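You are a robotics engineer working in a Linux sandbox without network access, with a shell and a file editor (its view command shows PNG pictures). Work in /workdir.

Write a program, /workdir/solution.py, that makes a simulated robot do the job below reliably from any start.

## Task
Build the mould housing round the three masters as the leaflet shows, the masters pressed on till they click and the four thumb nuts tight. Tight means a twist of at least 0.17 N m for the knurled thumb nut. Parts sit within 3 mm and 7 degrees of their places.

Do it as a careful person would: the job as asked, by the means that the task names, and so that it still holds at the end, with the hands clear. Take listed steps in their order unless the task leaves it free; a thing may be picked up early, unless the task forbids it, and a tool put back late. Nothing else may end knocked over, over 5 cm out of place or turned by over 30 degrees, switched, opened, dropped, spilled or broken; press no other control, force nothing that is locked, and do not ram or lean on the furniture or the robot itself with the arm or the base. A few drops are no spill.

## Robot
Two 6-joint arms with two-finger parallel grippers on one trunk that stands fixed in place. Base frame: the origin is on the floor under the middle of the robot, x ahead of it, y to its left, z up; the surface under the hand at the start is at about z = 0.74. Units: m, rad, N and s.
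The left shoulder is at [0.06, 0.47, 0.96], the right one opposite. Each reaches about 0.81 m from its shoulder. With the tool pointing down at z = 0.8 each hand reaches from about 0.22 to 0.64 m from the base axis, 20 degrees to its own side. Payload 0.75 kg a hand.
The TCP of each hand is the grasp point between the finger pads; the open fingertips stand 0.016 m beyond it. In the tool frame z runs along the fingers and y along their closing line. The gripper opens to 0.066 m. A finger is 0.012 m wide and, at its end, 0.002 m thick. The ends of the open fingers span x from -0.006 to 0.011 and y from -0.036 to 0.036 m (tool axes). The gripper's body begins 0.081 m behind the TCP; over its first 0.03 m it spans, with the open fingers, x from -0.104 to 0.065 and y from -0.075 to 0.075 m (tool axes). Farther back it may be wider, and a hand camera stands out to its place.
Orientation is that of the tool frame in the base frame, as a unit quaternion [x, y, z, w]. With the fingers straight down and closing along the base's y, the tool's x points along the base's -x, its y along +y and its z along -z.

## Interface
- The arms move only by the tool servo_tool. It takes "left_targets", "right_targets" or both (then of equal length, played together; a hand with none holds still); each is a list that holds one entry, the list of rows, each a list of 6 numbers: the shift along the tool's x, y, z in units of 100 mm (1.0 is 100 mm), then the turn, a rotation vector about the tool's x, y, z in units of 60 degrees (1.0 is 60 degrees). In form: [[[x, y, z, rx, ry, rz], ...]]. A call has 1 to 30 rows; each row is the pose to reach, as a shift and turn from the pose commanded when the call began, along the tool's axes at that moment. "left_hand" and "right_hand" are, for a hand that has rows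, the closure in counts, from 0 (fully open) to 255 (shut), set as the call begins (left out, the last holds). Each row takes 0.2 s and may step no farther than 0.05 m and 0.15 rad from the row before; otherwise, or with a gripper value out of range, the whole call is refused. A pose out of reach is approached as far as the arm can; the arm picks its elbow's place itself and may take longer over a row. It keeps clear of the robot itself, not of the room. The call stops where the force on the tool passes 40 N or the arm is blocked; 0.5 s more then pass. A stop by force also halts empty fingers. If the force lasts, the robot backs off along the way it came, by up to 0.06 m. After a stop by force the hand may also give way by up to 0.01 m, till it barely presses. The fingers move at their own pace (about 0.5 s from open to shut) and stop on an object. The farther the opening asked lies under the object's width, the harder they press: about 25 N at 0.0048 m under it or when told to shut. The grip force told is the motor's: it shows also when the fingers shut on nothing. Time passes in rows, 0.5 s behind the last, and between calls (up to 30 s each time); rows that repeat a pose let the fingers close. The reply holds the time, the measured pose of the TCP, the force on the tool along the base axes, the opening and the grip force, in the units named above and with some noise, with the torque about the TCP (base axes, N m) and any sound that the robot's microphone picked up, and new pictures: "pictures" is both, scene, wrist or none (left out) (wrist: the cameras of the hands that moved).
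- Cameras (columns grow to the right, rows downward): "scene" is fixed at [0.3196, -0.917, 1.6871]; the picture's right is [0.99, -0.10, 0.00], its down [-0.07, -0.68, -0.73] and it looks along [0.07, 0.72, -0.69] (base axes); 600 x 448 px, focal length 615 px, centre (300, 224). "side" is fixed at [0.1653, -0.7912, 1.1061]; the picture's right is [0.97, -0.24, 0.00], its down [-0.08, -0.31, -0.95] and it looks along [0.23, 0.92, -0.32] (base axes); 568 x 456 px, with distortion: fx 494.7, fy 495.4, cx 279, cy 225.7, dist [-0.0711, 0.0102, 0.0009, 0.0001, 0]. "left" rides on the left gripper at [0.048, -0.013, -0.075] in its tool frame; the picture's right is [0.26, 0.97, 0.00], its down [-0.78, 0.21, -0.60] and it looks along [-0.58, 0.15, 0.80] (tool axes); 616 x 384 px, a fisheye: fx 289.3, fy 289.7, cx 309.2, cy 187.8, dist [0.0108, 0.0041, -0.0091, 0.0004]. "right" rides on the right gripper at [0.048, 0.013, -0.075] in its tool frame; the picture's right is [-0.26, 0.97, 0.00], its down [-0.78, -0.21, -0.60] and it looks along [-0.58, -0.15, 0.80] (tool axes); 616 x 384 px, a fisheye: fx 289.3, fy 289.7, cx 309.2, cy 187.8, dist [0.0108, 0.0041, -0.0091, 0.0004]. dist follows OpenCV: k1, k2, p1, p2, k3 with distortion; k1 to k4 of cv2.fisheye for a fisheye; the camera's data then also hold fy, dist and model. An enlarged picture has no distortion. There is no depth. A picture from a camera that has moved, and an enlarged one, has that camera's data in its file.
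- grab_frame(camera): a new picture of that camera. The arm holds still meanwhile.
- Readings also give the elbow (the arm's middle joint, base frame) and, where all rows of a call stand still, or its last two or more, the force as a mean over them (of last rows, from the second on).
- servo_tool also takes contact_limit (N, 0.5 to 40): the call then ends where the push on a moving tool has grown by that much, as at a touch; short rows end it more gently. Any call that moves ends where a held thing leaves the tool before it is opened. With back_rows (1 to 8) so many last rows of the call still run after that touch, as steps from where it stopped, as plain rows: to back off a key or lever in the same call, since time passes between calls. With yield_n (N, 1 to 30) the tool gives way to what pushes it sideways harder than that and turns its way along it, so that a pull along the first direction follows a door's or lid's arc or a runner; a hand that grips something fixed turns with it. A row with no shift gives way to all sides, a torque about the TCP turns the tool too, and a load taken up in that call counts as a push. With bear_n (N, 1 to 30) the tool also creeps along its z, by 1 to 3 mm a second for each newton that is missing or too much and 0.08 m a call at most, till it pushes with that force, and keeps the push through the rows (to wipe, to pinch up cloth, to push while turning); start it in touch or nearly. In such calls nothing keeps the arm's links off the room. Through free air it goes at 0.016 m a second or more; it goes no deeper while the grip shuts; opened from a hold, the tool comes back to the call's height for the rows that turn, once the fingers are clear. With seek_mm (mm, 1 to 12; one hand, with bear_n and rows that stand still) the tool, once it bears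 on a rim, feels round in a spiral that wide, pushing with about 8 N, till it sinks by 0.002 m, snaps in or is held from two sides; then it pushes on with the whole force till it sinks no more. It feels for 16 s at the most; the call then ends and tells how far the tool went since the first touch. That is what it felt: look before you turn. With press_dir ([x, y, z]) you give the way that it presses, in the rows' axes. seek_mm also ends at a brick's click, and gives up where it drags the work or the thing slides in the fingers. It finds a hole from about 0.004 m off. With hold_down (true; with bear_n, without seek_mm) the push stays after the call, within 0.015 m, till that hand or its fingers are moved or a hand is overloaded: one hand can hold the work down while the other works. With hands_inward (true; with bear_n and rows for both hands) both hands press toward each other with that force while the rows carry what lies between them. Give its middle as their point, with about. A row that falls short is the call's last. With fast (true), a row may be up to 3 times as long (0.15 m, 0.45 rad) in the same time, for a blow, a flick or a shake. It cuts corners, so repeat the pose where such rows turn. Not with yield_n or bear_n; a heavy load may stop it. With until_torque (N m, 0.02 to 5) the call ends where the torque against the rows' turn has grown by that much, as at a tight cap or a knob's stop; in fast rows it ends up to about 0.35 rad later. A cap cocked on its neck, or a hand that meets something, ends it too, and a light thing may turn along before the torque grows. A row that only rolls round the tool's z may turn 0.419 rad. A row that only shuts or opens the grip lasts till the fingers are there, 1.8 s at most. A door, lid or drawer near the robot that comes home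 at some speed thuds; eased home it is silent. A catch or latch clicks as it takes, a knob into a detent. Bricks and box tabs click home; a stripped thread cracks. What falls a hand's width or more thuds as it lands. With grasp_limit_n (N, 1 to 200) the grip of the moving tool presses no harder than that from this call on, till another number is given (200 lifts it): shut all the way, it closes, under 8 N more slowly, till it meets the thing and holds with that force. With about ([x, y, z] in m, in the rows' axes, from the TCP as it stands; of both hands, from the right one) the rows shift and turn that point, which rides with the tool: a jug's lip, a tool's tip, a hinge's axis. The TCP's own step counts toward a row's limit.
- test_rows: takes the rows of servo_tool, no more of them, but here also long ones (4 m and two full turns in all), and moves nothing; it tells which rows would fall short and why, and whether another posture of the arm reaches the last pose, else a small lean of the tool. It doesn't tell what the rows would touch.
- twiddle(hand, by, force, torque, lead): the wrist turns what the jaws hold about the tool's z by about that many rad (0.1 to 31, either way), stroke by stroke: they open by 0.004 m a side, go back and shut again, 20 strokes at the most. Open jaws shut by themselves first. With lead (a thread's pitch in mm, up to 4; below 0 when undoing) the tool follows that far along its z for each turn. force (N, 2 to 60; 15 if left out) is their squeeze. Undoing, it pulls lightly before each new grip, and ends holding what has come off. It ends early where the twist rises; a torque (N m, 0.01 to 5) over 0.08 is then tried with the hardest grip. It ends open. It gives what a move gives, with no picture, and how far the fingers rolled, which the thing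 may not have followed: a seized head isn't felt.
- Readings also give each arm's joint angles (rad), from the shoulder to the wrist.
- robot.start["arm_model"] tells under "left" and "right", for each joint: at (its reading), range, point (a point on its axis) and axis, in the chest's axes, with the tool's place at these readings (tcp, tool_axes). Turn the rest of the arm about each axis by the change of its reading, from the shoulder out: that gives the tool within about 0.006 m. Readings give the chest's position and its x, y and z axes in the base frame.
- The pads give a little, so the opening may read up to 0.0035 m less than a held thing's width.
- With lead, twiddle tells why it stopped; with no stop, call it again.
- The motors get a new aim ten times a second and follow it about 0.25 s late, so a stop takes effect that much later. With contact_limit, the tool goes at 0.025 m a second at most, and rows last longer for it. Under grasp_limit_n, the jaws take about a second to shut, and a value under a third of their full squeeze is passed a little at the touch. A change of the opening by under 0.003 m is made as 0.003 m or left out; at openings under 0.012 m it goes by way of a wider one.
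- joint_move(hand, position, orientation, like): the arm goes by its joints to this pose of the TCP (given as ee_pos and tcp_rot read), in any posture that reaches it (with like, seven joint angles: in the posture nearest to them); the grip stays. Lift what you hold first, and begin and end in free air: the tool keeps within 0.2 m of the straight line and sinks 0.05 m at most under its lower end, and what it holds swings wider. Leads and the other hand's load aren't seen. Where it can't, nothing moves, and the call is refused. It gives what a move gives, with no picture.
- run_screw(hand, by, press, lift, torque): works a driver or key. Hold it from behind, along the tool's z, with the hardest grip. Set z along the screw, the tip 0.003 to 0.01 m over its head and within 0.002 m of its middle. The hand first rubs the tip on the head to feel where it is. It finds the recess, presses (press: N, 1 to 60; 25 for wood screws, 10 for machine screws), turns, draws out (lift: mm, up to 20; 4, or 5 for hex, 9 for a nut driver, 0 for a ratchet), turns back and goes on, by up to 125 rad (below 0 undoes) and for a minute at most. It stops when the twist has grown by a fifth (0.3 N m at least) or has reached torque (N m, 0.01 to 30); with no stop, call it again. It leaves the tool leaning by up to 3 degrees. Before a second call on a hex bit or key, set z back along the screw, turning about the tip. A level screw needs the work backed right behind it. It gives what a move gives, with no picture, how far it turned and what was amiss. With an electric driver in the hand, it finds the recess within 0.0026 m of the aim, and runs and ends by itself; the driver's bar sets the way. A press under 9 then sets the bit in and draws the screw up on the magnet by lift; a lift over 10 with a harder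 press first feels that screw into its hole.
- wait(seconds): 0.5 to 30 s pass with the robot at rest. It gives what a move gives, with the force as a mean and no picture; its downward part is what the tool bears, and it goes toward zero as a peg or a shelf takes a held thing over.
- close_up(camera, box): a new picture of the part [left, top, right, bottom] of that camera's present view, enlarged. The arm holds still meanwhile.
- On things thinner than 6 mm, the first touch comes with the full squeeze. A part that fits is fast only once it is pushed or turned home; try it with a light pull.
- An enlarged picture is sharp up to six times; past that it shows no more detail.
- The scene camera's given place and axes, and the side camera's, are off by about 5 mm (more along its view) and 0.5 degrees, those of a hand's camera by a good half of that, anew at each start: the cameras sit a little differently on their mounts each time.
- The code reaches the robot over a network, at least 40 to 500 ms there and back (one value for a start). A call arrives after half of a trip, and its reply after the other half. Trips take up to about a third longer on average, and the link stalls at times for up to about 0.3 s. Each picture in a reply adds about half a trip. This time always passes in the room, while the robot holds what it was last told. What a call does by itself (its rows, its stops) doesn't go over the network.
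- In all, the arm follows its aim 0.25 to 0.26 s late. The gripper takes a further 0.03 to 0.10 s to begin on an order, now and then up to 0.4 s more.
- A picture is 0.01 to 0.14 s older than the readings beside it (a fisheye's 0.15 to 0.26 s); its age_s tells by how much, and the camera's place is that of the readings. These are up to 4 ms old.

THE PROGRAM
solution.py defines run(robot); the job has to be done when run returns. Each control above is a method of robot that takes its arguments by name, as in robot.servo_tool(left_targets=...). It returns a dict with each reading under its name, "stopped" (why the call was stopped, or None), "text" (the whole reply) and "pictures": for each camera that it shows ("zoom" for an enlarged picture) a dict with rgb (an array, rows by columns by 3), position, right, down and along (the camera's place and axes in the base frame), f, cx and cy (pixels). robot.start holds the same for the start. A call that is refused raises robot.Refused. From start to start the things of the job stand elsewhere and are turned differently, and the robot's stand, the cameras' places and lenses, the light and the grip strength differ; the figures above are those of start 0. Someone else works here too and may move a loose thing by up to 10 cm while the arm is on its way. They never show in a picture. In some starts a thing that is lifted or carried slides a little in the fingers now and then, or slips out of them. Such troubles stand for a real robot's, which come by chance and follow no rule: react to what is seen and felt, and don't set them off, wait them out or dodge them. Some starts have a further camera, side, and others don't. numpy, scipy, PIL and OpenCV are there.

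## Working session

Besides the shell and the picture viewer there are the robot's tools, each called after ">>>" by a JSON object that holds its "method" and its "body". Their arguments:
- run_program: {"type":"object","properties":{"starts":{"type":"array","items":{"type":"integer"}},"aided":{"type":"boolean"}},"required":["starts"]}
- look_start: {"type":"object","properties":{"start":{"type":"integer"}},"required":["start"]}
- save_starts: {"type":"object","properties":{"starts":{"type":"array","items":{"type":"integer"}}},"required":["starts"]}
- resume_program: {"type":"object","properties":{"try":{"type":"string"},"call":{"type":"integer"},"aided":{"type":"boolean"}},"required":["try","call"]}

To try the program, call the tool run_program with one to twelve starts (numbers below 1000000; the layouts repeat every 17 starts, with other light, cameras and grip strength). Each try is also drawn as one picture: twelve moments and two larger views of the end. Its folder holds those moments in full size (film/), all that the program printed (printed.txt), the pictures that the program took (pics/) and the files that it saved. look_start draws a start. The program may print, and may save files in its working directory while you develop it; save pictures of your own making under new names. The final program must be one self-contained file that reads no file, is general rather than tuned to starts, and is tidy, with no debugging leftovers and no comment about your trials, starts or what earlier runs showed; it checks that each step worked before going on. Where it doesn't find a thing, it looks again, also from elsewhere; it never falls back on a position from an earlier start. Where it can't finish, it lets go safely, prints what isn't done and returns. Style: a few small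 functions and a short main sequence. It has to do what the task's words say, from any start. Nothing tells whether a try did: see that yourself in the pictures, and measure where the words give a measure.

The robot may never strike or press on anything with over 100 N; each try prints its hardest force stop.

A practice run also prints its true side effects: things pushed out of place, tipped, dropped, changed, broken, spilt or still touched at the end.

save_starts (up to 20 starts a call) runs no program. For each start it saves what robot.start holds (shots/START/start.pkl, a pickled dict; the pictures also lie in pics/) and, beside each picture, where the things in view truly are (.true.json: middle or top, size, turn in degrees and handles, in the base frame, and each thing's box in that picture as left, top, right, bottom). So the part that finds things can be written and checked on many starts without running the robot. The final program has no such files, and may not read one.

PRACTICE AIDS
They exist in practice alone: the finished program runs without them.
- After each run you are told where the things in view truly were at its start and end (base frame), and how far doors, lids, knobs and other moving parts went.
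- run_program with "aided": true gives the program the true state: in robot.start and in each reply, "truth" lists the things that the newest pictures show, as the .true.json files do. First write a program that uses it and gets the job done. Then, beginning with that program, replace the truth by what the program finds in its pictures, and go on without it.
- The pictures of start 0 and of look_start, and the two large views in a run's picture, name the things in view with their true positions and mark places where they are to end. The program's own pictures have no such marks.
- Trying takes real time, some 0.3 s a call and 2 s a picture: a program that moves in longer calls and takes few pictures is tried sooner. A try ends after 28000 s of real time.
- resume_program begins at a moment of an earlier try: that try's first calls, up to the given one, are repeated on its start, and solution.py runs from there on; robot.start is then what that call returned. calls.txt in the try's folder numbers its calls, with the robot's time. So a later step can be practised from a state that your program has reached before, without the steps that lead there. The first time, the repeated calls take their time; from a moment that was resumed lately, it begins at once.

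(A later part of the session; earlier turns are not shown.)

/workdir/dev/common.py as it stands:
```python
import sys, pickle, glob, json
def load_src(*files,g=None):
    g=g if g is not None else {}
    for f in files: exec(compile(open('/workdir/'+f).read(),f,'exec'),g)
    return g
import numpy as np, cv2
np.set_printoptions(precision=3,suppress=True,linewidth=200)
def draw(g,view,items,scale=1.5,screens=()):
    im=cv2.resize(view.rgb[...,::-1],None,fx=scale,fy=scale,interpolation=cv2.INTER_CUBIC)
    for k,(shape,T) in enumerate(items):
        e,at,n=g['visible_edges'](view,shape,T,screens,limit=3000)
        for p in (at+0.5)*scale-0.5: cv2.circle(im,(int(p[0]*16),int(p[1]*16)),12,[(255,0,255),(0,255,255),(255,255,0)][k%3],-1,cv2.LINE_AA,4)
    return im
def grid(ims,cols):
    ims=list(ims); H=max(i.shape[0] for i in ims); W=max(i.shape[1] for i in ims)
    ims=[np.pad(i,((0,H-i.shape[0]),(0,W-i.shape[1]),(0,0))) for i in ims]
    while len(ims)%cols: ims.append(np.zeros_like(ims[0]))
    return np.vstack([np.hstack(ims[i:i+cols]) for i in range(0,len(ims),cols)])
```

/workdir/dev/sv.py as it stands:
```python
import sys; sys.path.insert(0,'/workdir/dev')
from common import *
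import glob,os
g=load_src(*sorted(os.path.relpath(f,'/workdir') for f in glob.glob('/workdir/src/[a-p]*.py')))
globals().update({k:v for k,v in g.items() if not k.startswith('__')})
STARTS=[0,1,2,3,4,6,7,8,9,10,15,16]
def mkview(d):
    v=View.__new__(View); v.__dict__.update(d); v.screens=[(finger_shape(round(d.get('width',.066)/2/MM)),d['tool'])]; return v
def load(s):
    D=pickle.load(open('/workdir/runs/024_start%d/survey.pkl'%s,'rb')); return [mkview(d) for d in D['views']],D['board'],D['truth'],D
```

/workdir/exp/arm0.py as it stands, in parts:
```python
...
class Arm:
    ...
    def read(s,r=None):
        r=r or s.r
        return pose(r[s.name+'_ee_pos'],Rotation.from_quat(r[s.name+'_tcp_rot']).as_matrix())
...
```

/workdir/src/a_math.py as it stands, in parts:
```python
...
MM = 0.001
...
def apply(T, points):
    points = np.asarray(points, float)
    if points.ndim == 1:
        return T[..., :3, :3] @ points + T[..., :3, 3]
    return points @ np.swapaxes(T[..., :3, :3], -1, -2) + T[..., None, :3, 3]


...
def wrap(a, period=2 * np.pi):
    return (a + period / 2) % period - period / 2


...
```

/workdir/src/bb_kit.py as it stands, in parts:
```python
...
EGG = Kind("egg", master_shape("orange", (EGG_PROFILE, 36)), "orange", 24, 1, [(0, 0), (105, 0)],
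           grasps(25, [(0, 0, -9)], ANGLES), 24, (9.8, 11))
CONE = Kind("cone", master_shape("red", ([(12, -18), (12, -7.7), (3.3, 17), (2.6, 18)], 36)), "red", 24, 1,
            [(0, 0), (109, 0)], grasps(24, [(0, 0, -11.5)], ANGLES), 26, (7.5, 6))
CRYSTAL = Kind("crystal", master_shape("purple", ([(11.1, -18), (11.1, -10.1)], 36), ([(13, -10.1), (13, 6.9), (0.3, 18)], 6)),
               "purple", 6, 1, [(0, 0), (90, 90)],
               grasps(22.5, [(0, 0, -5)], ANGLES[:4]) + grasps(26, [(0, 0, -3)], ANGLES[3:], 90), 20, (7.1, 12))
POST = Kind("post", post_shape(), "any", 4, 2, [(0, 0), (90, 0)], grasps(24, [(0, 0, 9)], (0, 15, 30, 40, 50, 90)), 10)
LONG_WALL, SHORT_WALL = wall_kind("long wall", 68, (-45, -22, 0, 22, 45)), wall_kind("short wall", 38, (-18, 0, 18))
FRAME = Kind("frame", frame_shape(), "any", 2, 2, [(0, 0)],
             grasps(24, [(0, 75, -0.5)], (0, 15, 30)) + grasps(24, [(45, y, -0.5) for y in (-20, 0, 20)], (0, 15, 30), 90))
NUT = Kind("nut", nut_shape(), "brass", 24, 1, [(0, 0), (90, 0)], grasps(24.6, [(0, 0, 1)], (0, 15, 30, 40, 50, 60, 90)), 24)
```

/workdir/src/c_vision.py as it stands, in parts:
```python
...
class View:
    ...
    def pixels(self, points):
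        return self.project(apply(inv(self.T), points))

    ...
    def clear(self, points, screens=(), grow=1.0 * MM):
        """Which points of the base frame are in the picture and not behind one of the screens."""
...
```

View /workdir/out/t.jpg

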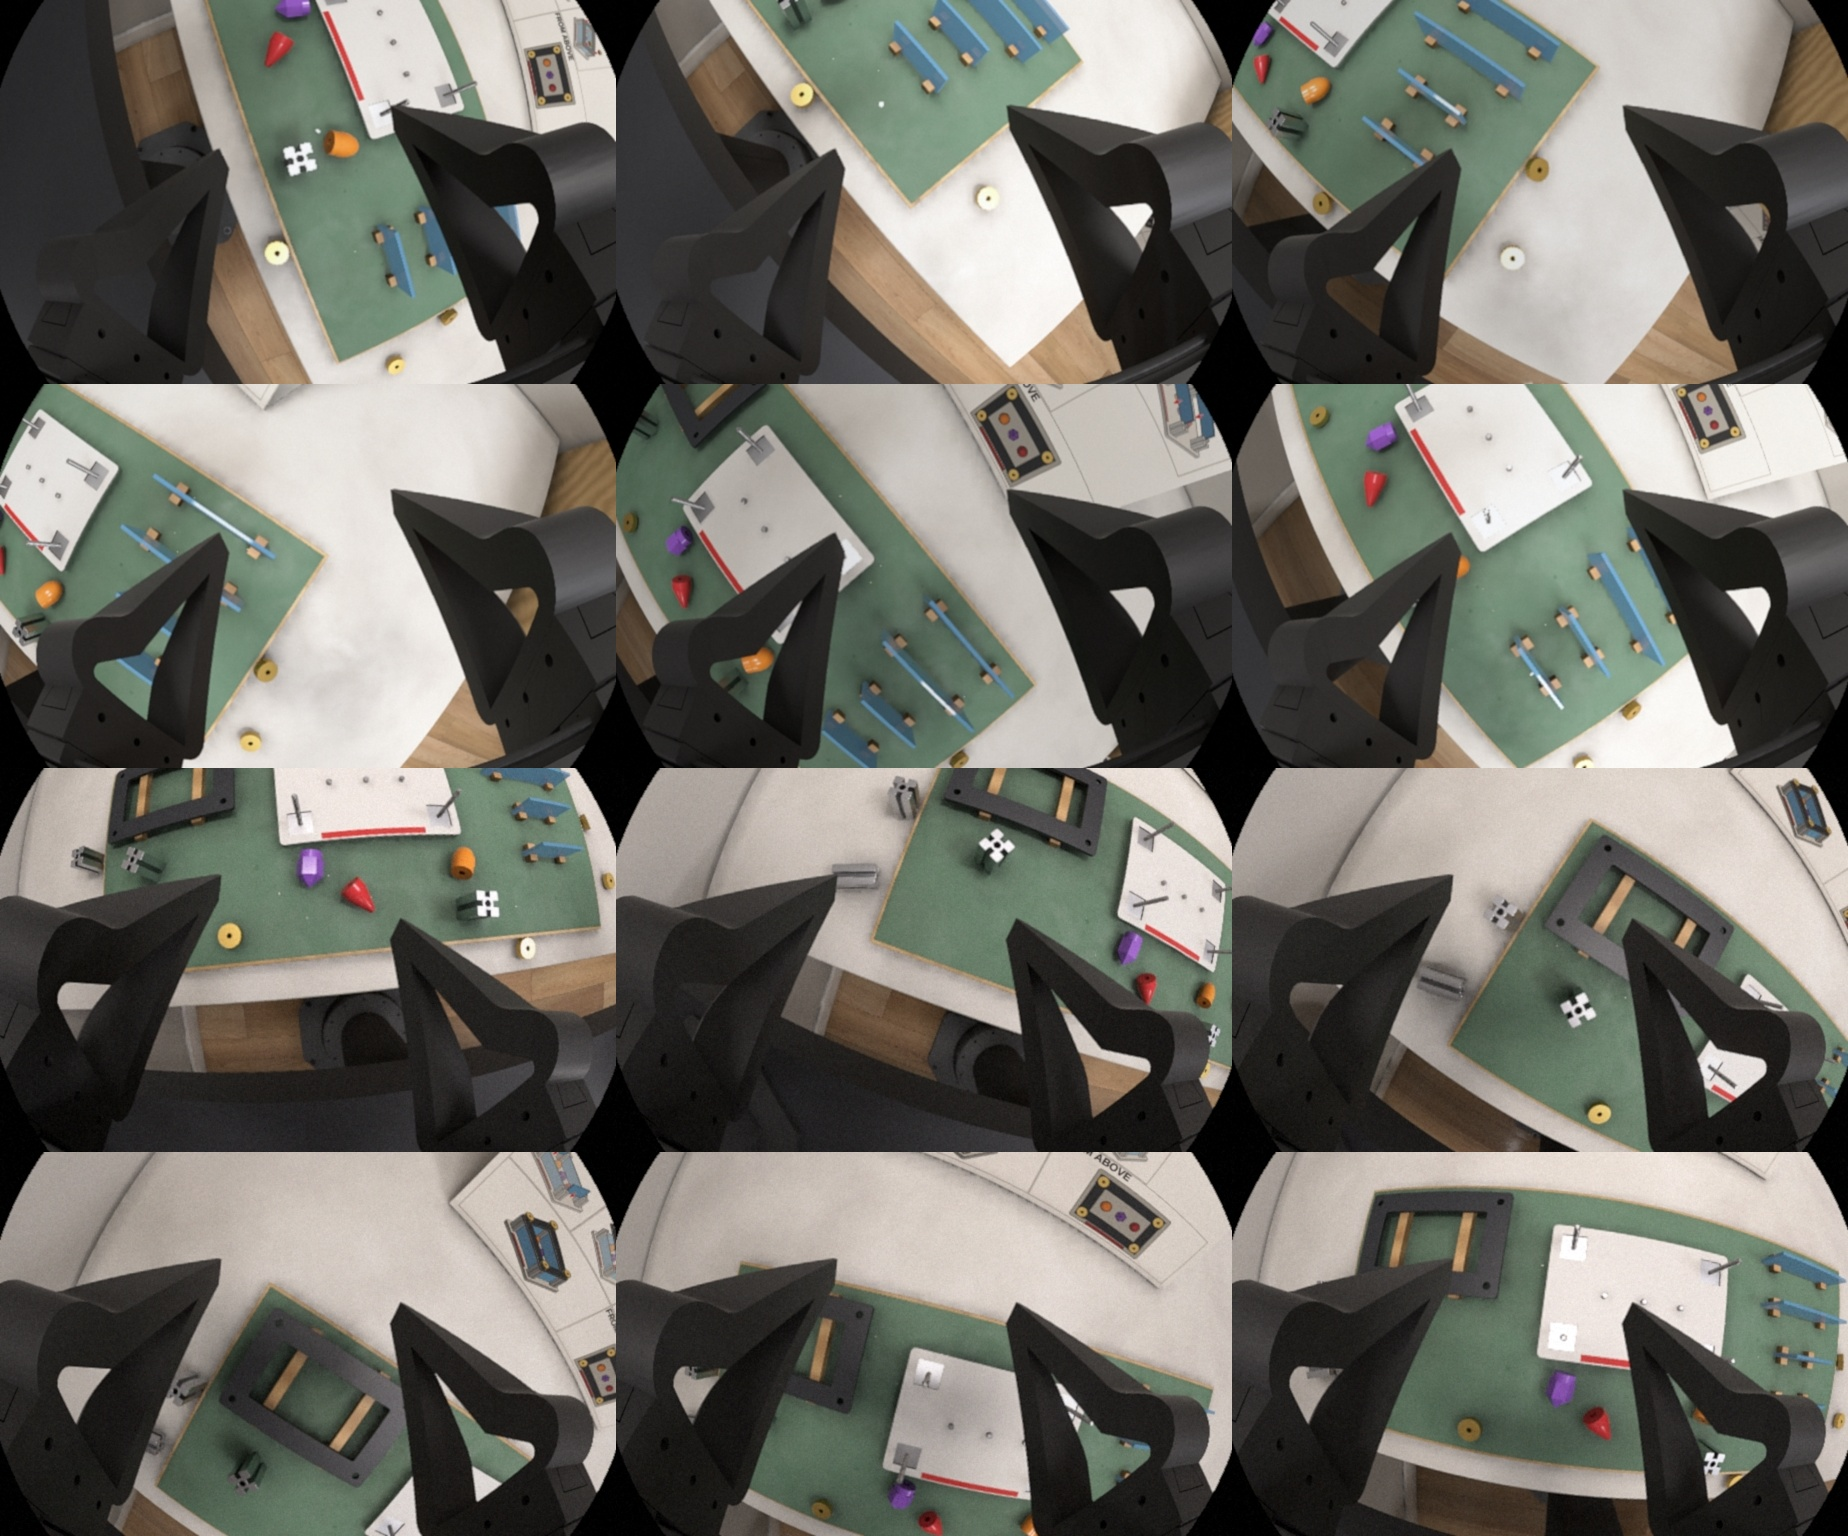

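View /workdir/out/t2.jpg

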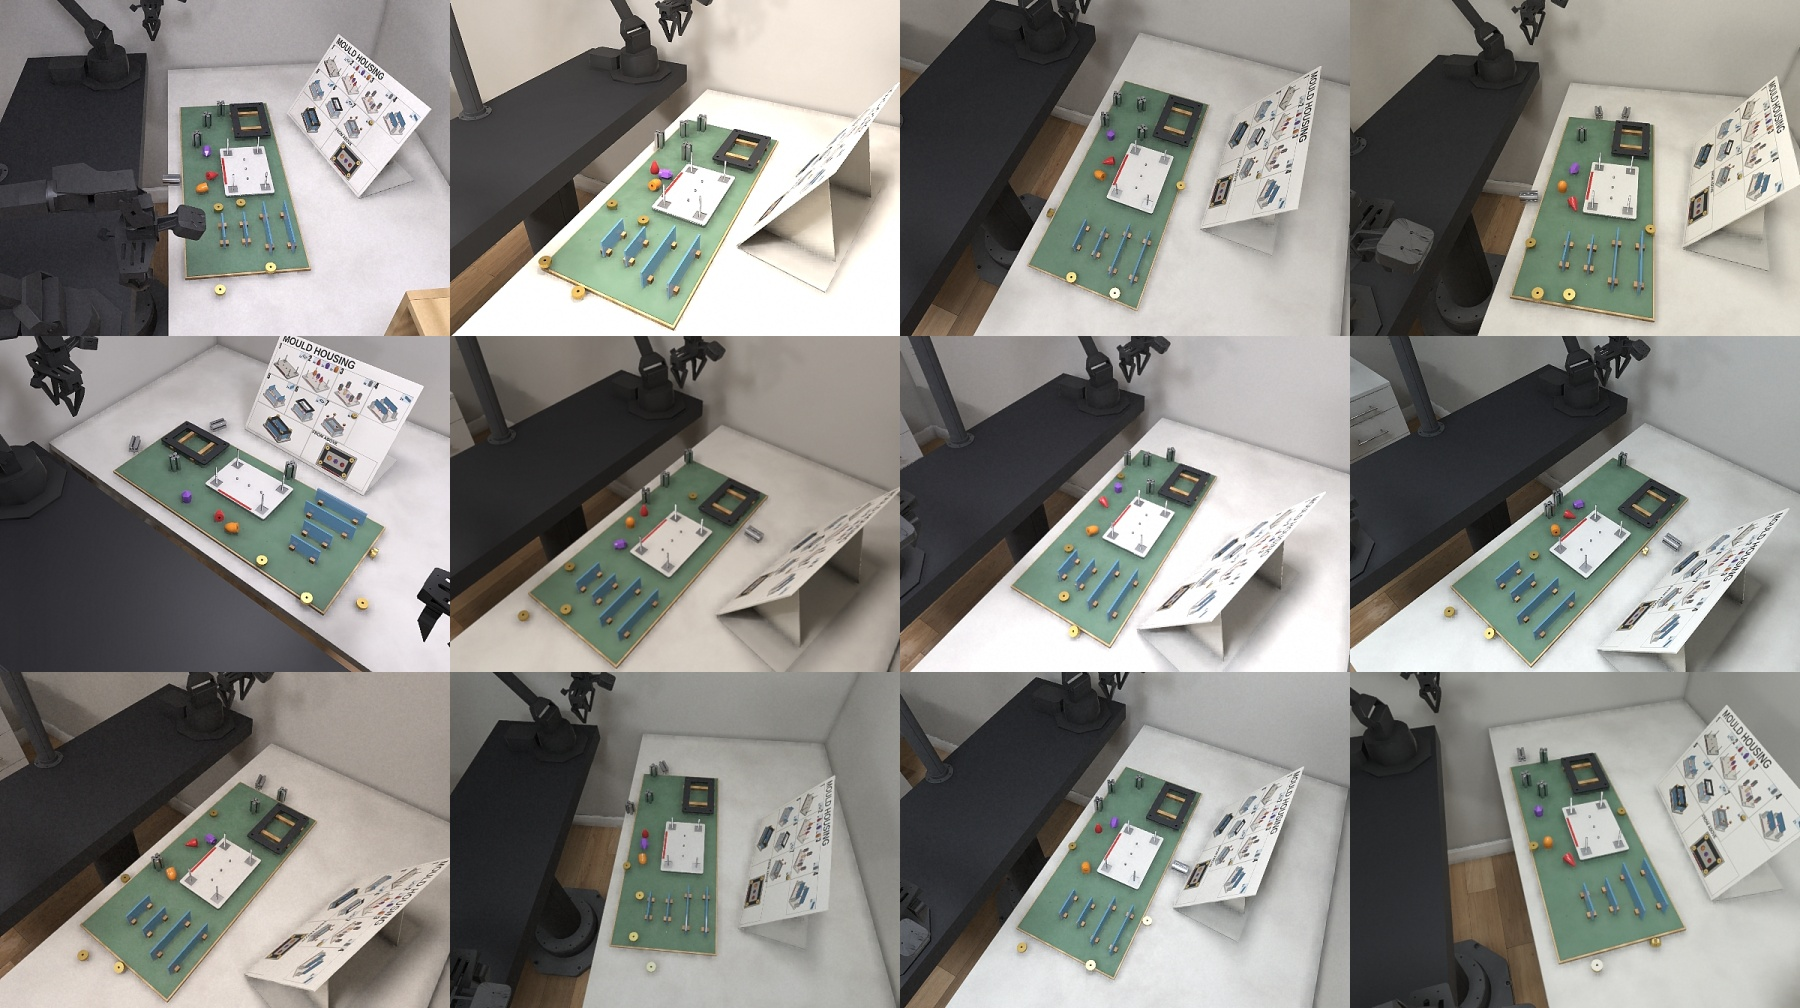

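```bash
cd /workdir; cat >> dev/sv.py <<'EOF'
KN={'egg':EGG,'cone':CONE,'crystal':CRYSTAL,'post':POST,'long':LONG_WALL,'short':SHORT_WALL,'frame':FRAME,'nut':NUT}
def truths(T,B):
    fr=[t for t in T if 'frame' in t['name']][0]['centre']; P=np.array([fr[0]-.04,fr[1]-.23,.763]); out=[]
    for t in T:
        k=[v for n,v in KN.items() if n in t['name']]
        if not k: continue
        p=np.array(t['centre'])-P
        if not any(o[0] is k[0] and np.linalg.norm(o[1]-p)<.005 for o in out): out.append((k[0],p,t['yaw'],t['tilt']))
    return out
EOF
python3 - <<'EOF'
exec(open('/workdir/dev/sv.py').read())
import collections
H=collections.defaultdict(list)
def hsv(v):
    rgb=cv2.GaussianBlur(v.rgb,(0,0),.7).astype(np.float32); hi=rgb.max(2); grey=(hi-rgb.min(2)<.2*hi)&(hi>110)&(hi<245)
    m=rgb[grey].mean(0); return cv2.cvtColor(rgb*(m.mean()/m)/255,cv2.COLOR_RGB2HSV),m/m.mean()
for s in STARTS:
    V,B,T,D=load(s); tr=truths(T,B)
    print(s,len(tr),[(int(p[0]*1e3),int(p[1]*1e3),int(p[2]*1e3),t) for k,p,y,t in tr if k is NUT and t>3],hsv(V[0])[1],hsv(V[-1])[1])
    items=[(k.name,p) for k,p,y,t in tr if k is not FRAME]+[('frame',np.array([.04,.305,.006])),('frame',np.array([.085,.23,.006])),('mat',np.array([-.02,-.13,-.012])),('mat',np.array([-.04,.13,-.012])),('table',np.array([.14,.3,-.023])),('wood',np.array([.04,.19,0])),('wood',np.array([.04,.27,0])),('stripe',np.array([-.0625,0,0]))]
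    for v in V:
        h,_=hsv(v)
        for n,p in items:
            P=apply(B,p+np.random.randn(6,3)*(.002 if n not in('wood','stripe') else .0005)); ok=v.clear(P,grow=3*MM)&(np.linalg.norm(P-v.T[:3,3],axis=1)<.42)
            px=v.pixels(P[ok]).round().astype(int); H[n]+=list(h[px[:,1],px[:,0]])
for n,a in H.items():
    a=np.array(a); 
    if n in('cone','stripe'): a[:,0]=wrap(a[:,0],360)
    print('%-10s'%n,len(a),'h',np.percentile(a[:,0],[3,15,50,85,97]).round(),'s',np.percentile(a[:,1],[3,15,50,85,97]).round(2),'v',np.percentile(a[:,2],[3,15,50,85,97]).round(2))
EOF
```

```text
0 16 [] [1.047 1.016 0.937] [1.003 1.022 0.975]
1 16 [] [1.064 1.013 0.924] [1.002 1.035 0.963]
2 16 [(-193, -190, -12, 55)] [1.014 1.027 0.959] [1.012 1.021 0.967]
3 16 [] [0.989 1.069 0.942] [1.017 1.039 0.944]
4 16 [(22, -351, -11, 90)] [0.989 1.012 1.   ] [1.002 1.011 0.987]
6 16 [] [1.014 1.033 0.952] [0.995 1.05  0.955]
7 16 [(26, -351, -14, 32)] [0.975 0.997 1.028] [0.983 1.002 1.015]
8 16 [(127, 79, -11, 90), (-9, -350, -14, 26)] [0.96  1.017 1.024] [1.019 1.027 0.954]
9 16 [(-24, -350, -14, 29)] [1.    1.034 0.965] [1.025 1.019 0.957]
10 16 [] [1.015 1.045 0.94 ] [1.022 1.045 0.933]
15 16 [] [0.988 1.008 1.004] [0.993 1.012 0.995]
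16 16 [(32, -352, -11, 90)] [0.994 1.046 0.96 ] [1.011 1.007 0.982]
post       996 h [119. 148. 197. 266. 300.] s [0.03 0.05 0.09 0.22 0.28] v [0.14 0.2  0.37 0.71 0.97]
long wall  547 h [175. 200. 205. 209. 213.] s [0.14 0.27 0.43 0.46 0.48] v [0.38 0.45 0.55 0.66 0.9 ]
short wall 749 h [196. 202. 207. 211. 215.] s [0.17 0.35 0.43 0.45 0.47] v [0.37 0.41 0.52 0.64 0.86]
egg        362 h [25. 26. 28. 30. 31.] s [0.45 0.65 0.75 0.77 0.79] v [0.56 0.75 0.87 0.96 1.01]
crystal    406 h [267. 268. 270. 274. 276.] s [0.23 0.48 0.54 0.56 0.57] v [0.49 0.58 0.72 0.88 1.03]
cone       365 h [-6. -4. -3. -1. -0.] s [0.5  0.66 0.69 0.72 0.74] v [0.41 0.53 0.66 0.82 0.94]
nut        1135 h [ 30.  37.  43.  56. 311.] s [0.03 0.11 0.43 0.55 0.69] v [0.28 0.47 0.77 0.97 1.02]
frame      467 h [215. 224. 241. 261. 270.] s [0.06 0.07 0.09 0.11 0.13] v [0.18 0.21 0.27 0.38 0.44]
mat        808 h [ 76. 138. 144. 149. 156.] s [0.1  0.14 0.19 0.22 0.24] v [0.3  0.41 0.5  0.59 0.65]
table      261 h [  9. 195. 293. 338. 353.] s [0.   0.01 0.02 0.04 0.06] v [0.68 0.73 0.81 0.93 1.01]
wood       719 h [24. 26. 29. 32. 33.] s [0.33 0.35 0.43 0.45 0.46] v [0.52 0.58 0.7  0.8  0.9 ]
stripe     401 h [-4. -2. -1. -0.  1.] s [0.43 0.56 0.64 0.67 0.69] v [0.6  0.65 0.78 0.88 0.96]
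```

```bash
cd /workdir && ls -la . src exp dev && wc -l src/* exp/h*.py exp/lib.py
```

```text
.:
total 148
drwxr-xr-x 12 agent agent  4096 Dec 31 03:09 .
drwxr-xr-x 22 root  root   4096 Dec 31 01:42 ..
drwxr-xr-x  2 agent agent  4096 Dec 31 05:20 __pycache__
-rwxr-xr-x  1 agent agent   101 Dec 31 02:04 build.sh
drwxr-xr-x  2 agent agent  4096 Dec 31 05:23 dev
drwxr-xr-x  2 agent agent  4096 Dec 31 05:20 exp
-rwxr-xr-x  1 agent agent   122 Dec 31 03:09 mk.sh
drwxr-xr-x  2 agent agent  4096 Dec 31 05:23 out
drwxr-xr-x  2 agent agent  4096 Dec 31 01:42 pics
drwxr-xr-x 45 agent agent  4096 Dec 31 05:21 runs
drwxr-xr-x 19 agent agent  4096 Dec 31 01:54 shots
-rw-r--r--  1 agent agent 84678 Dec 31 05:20 solution.py
drwxr-xr-x  2 agent agent  4096 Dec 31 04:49 src
drwxr-xr-x  2 agent agent  4096 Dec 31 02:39 src_old
drwxr-xr-x  3 agent agent  4096 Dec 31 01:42 start0

dev:
total 136
drwxr-xr-x  2 agent agent 4096 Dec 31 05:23 .
drwxr-xr-x 12 agent agent 4096 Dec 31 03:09 ..
-rw-r--r--  1 agent agent  779 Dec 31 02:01 an1.py
-rw-r--r--  1 agent agent 2385 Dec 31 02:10 ba.py
-rw-r--r--  1 agent agent 1128 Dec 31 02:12 cal0.py
-rw-r--r--  1 agent agent 2557 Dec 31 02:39 cal1.py
-rw-r--r--  1 agent agent  982 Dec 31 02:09 common.py
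-rw-r--r--  1 agent agent  971 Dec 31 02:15 dyn1.py
-rw-r--r--  1 agent agent  638 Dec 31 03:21 dyn2.py
-rw-r--r--  1 agent agent 1166 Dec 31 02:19 dyn3.py
-rw-r--r--  1 agent agent  823 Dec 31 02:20 dyn4.py
-rw-r--r--  1 agent agent  562 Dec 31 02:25 dyn5.py
-rw-r--r--  1 agent agent  313 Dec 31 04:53 ed.py
-rw-r--r--  1 agent agent 1552 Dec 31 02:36 fing0.py
-rw-r--r--  1 agent agent 1302 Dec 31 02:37 fing1.py
-rw-r--r--  1 agent agent  974 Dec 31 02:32 hand0.py
-rw-r--r--  1 agent agent 1840 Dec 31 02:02 kin0.py
-rw-r--r--  1 agent agent 1088 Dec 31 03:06 lag.py
-rw-r--r--  1 agent agent  369 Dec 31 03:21 lag2.py
-rw-r--r--  1 agent agent  421 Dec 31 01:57 leaf.py
-rw-r--r--  1 agent agent  656 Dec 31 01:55 montage.py
-rw-r--r--  1 agent agent 1025 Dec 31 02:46 mosaic.py
-rw-r--r--  1 agent agent 3870 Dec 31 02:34 parts0.py
-rw-r--r--  1 agent agent 2292 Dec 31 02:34 parts1.py
-rw-r--r--  1 agent agent 2833 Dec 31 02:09 plate0.py
-rw-r--r--  1 agent agent  933 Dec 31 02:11 plate1.py
-rw-r--r--  1 agent agent 1647 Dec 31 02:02 plot.py
-rw-r--r--  1 agent agent  310 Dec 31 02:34 show9.py
-rw-r--r--  1 agent agent  951 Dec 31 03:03 stiff.py
-rw-r--r--  1 agent agent 1082 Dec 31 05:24 sv.py
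-rw-r--r--  1 agent agent 2026 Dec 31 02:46 t_cal.py
-rw-r--r--  1 agent agent  909 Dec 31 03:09 t_plan.py
-rw-r--r--  1 agent agent  631 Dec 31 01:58 tile.py
-rw-r--r--  1 agent agent  549 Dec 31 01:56 truths.py

exp:
total 92
drwxr-xr-x  2 agent agent 4096 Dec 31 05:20 .
drwxr-xr-x 12 agent agent 4096 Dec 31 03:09 ..
-rw-r--r--  1 agent agent 2072 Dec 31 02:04 arm0.py
-rw-r--r--  1 agent agent 1485 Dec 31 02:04 collect.py
-rw-r--r--  1 agent agent  909 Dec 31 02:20 dyn.py
-rw-r--r--  1 agent agent  776 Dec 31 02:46 e1.py
-rw-r--r--  1 agent agent  748 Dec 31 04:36 e10.py
-rw-r--r--  1 agent agent 1476 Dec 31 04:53 e11.py
-rw-r--r--  1 agent agent  298 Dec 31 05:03 e12.py
-rw-r--r--  1 agent agent  926 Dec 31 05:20 e13.py
-rw-r--r--  1 agent agent 1951 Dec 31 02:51 e2.py
-rw-r--r--  1 agent agent 1865 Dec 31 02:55 e3.py
-rw-r--r--  1 agent agent 1274 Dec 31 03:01 e4.py
-rw-r--r--  1 agent agent  462 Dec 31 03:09 e5.py
-rw-r--r--  1 agent agent  451 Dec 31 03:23 e6.py
-rw-r--r--  1 agent agent  586 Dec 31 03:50 e7.py
-rw-r--r--  1 agent agent 1307 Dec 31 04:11 e8.py
-rw-r--r--  1 agent agent 2030 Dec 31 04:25 e9.py
-rw-r--r--  1 agent agent 1987 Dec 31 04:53 h0.py
-rw-r--r--  1 agent agent 4200 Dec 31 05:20 h1.py
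-rw-r--r--  1 agent agent 1766 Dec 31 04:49 lib.py
-rw-r--r--  1 agent agent 3215 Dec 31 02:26 parts.py

src:
total 104
drwxr-xr-x  2 agent agent  4096 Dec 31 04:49 .
drwxr-xr-x 12 agent agent  4096 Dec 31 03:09 ..
-rw-r--r--  1 agent agent  3023 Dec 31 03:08 a_math.py
-rw-r--r--  1 agent agent  5895 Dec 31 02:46 ba_shapes.py
-rw-r--r--  1 agent agent  7102 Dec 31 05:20 bb_kit.py
-rw-r--r--  1 agent agent 10544 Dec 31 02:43 c_vision.py
-rw-r--r--  1 agent agent  8208 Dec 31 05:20 d_arm.py
-rw-r--r--  1 agent agent  4555 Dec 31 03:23 e_calib.py
-rw-r--r--  1 agent agent  3600 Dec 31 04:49 f_scene.py
-rw-r--r--  1 agent agent  6101 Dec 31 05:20 g_bench.py
-rw-r--r--  1 agent agent  9219 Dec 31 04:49 h_plan.py
-rw-r--r--  1 agent agent 11677 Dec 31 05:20 j_hands.py
-rw-r--r--  1 agent agent  5875 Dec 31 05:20 k_nuts.py
  109 src/a_math.py
  132 src/ba_shapes.py
  134 src/bb_kit.py
  207 src/c_vision.py
  170 src/d_arm.py
   93 src/e_calib.py
   78 src/f_scene.py
  132 src/g_bench.py
  164 src/h_plan.py
  262 src/j_hands.py
  133 src/k_nuts.py
   37 exp/h0.py
   52 exp/h1.py
   25 exp/lib.py
 1728 total
```

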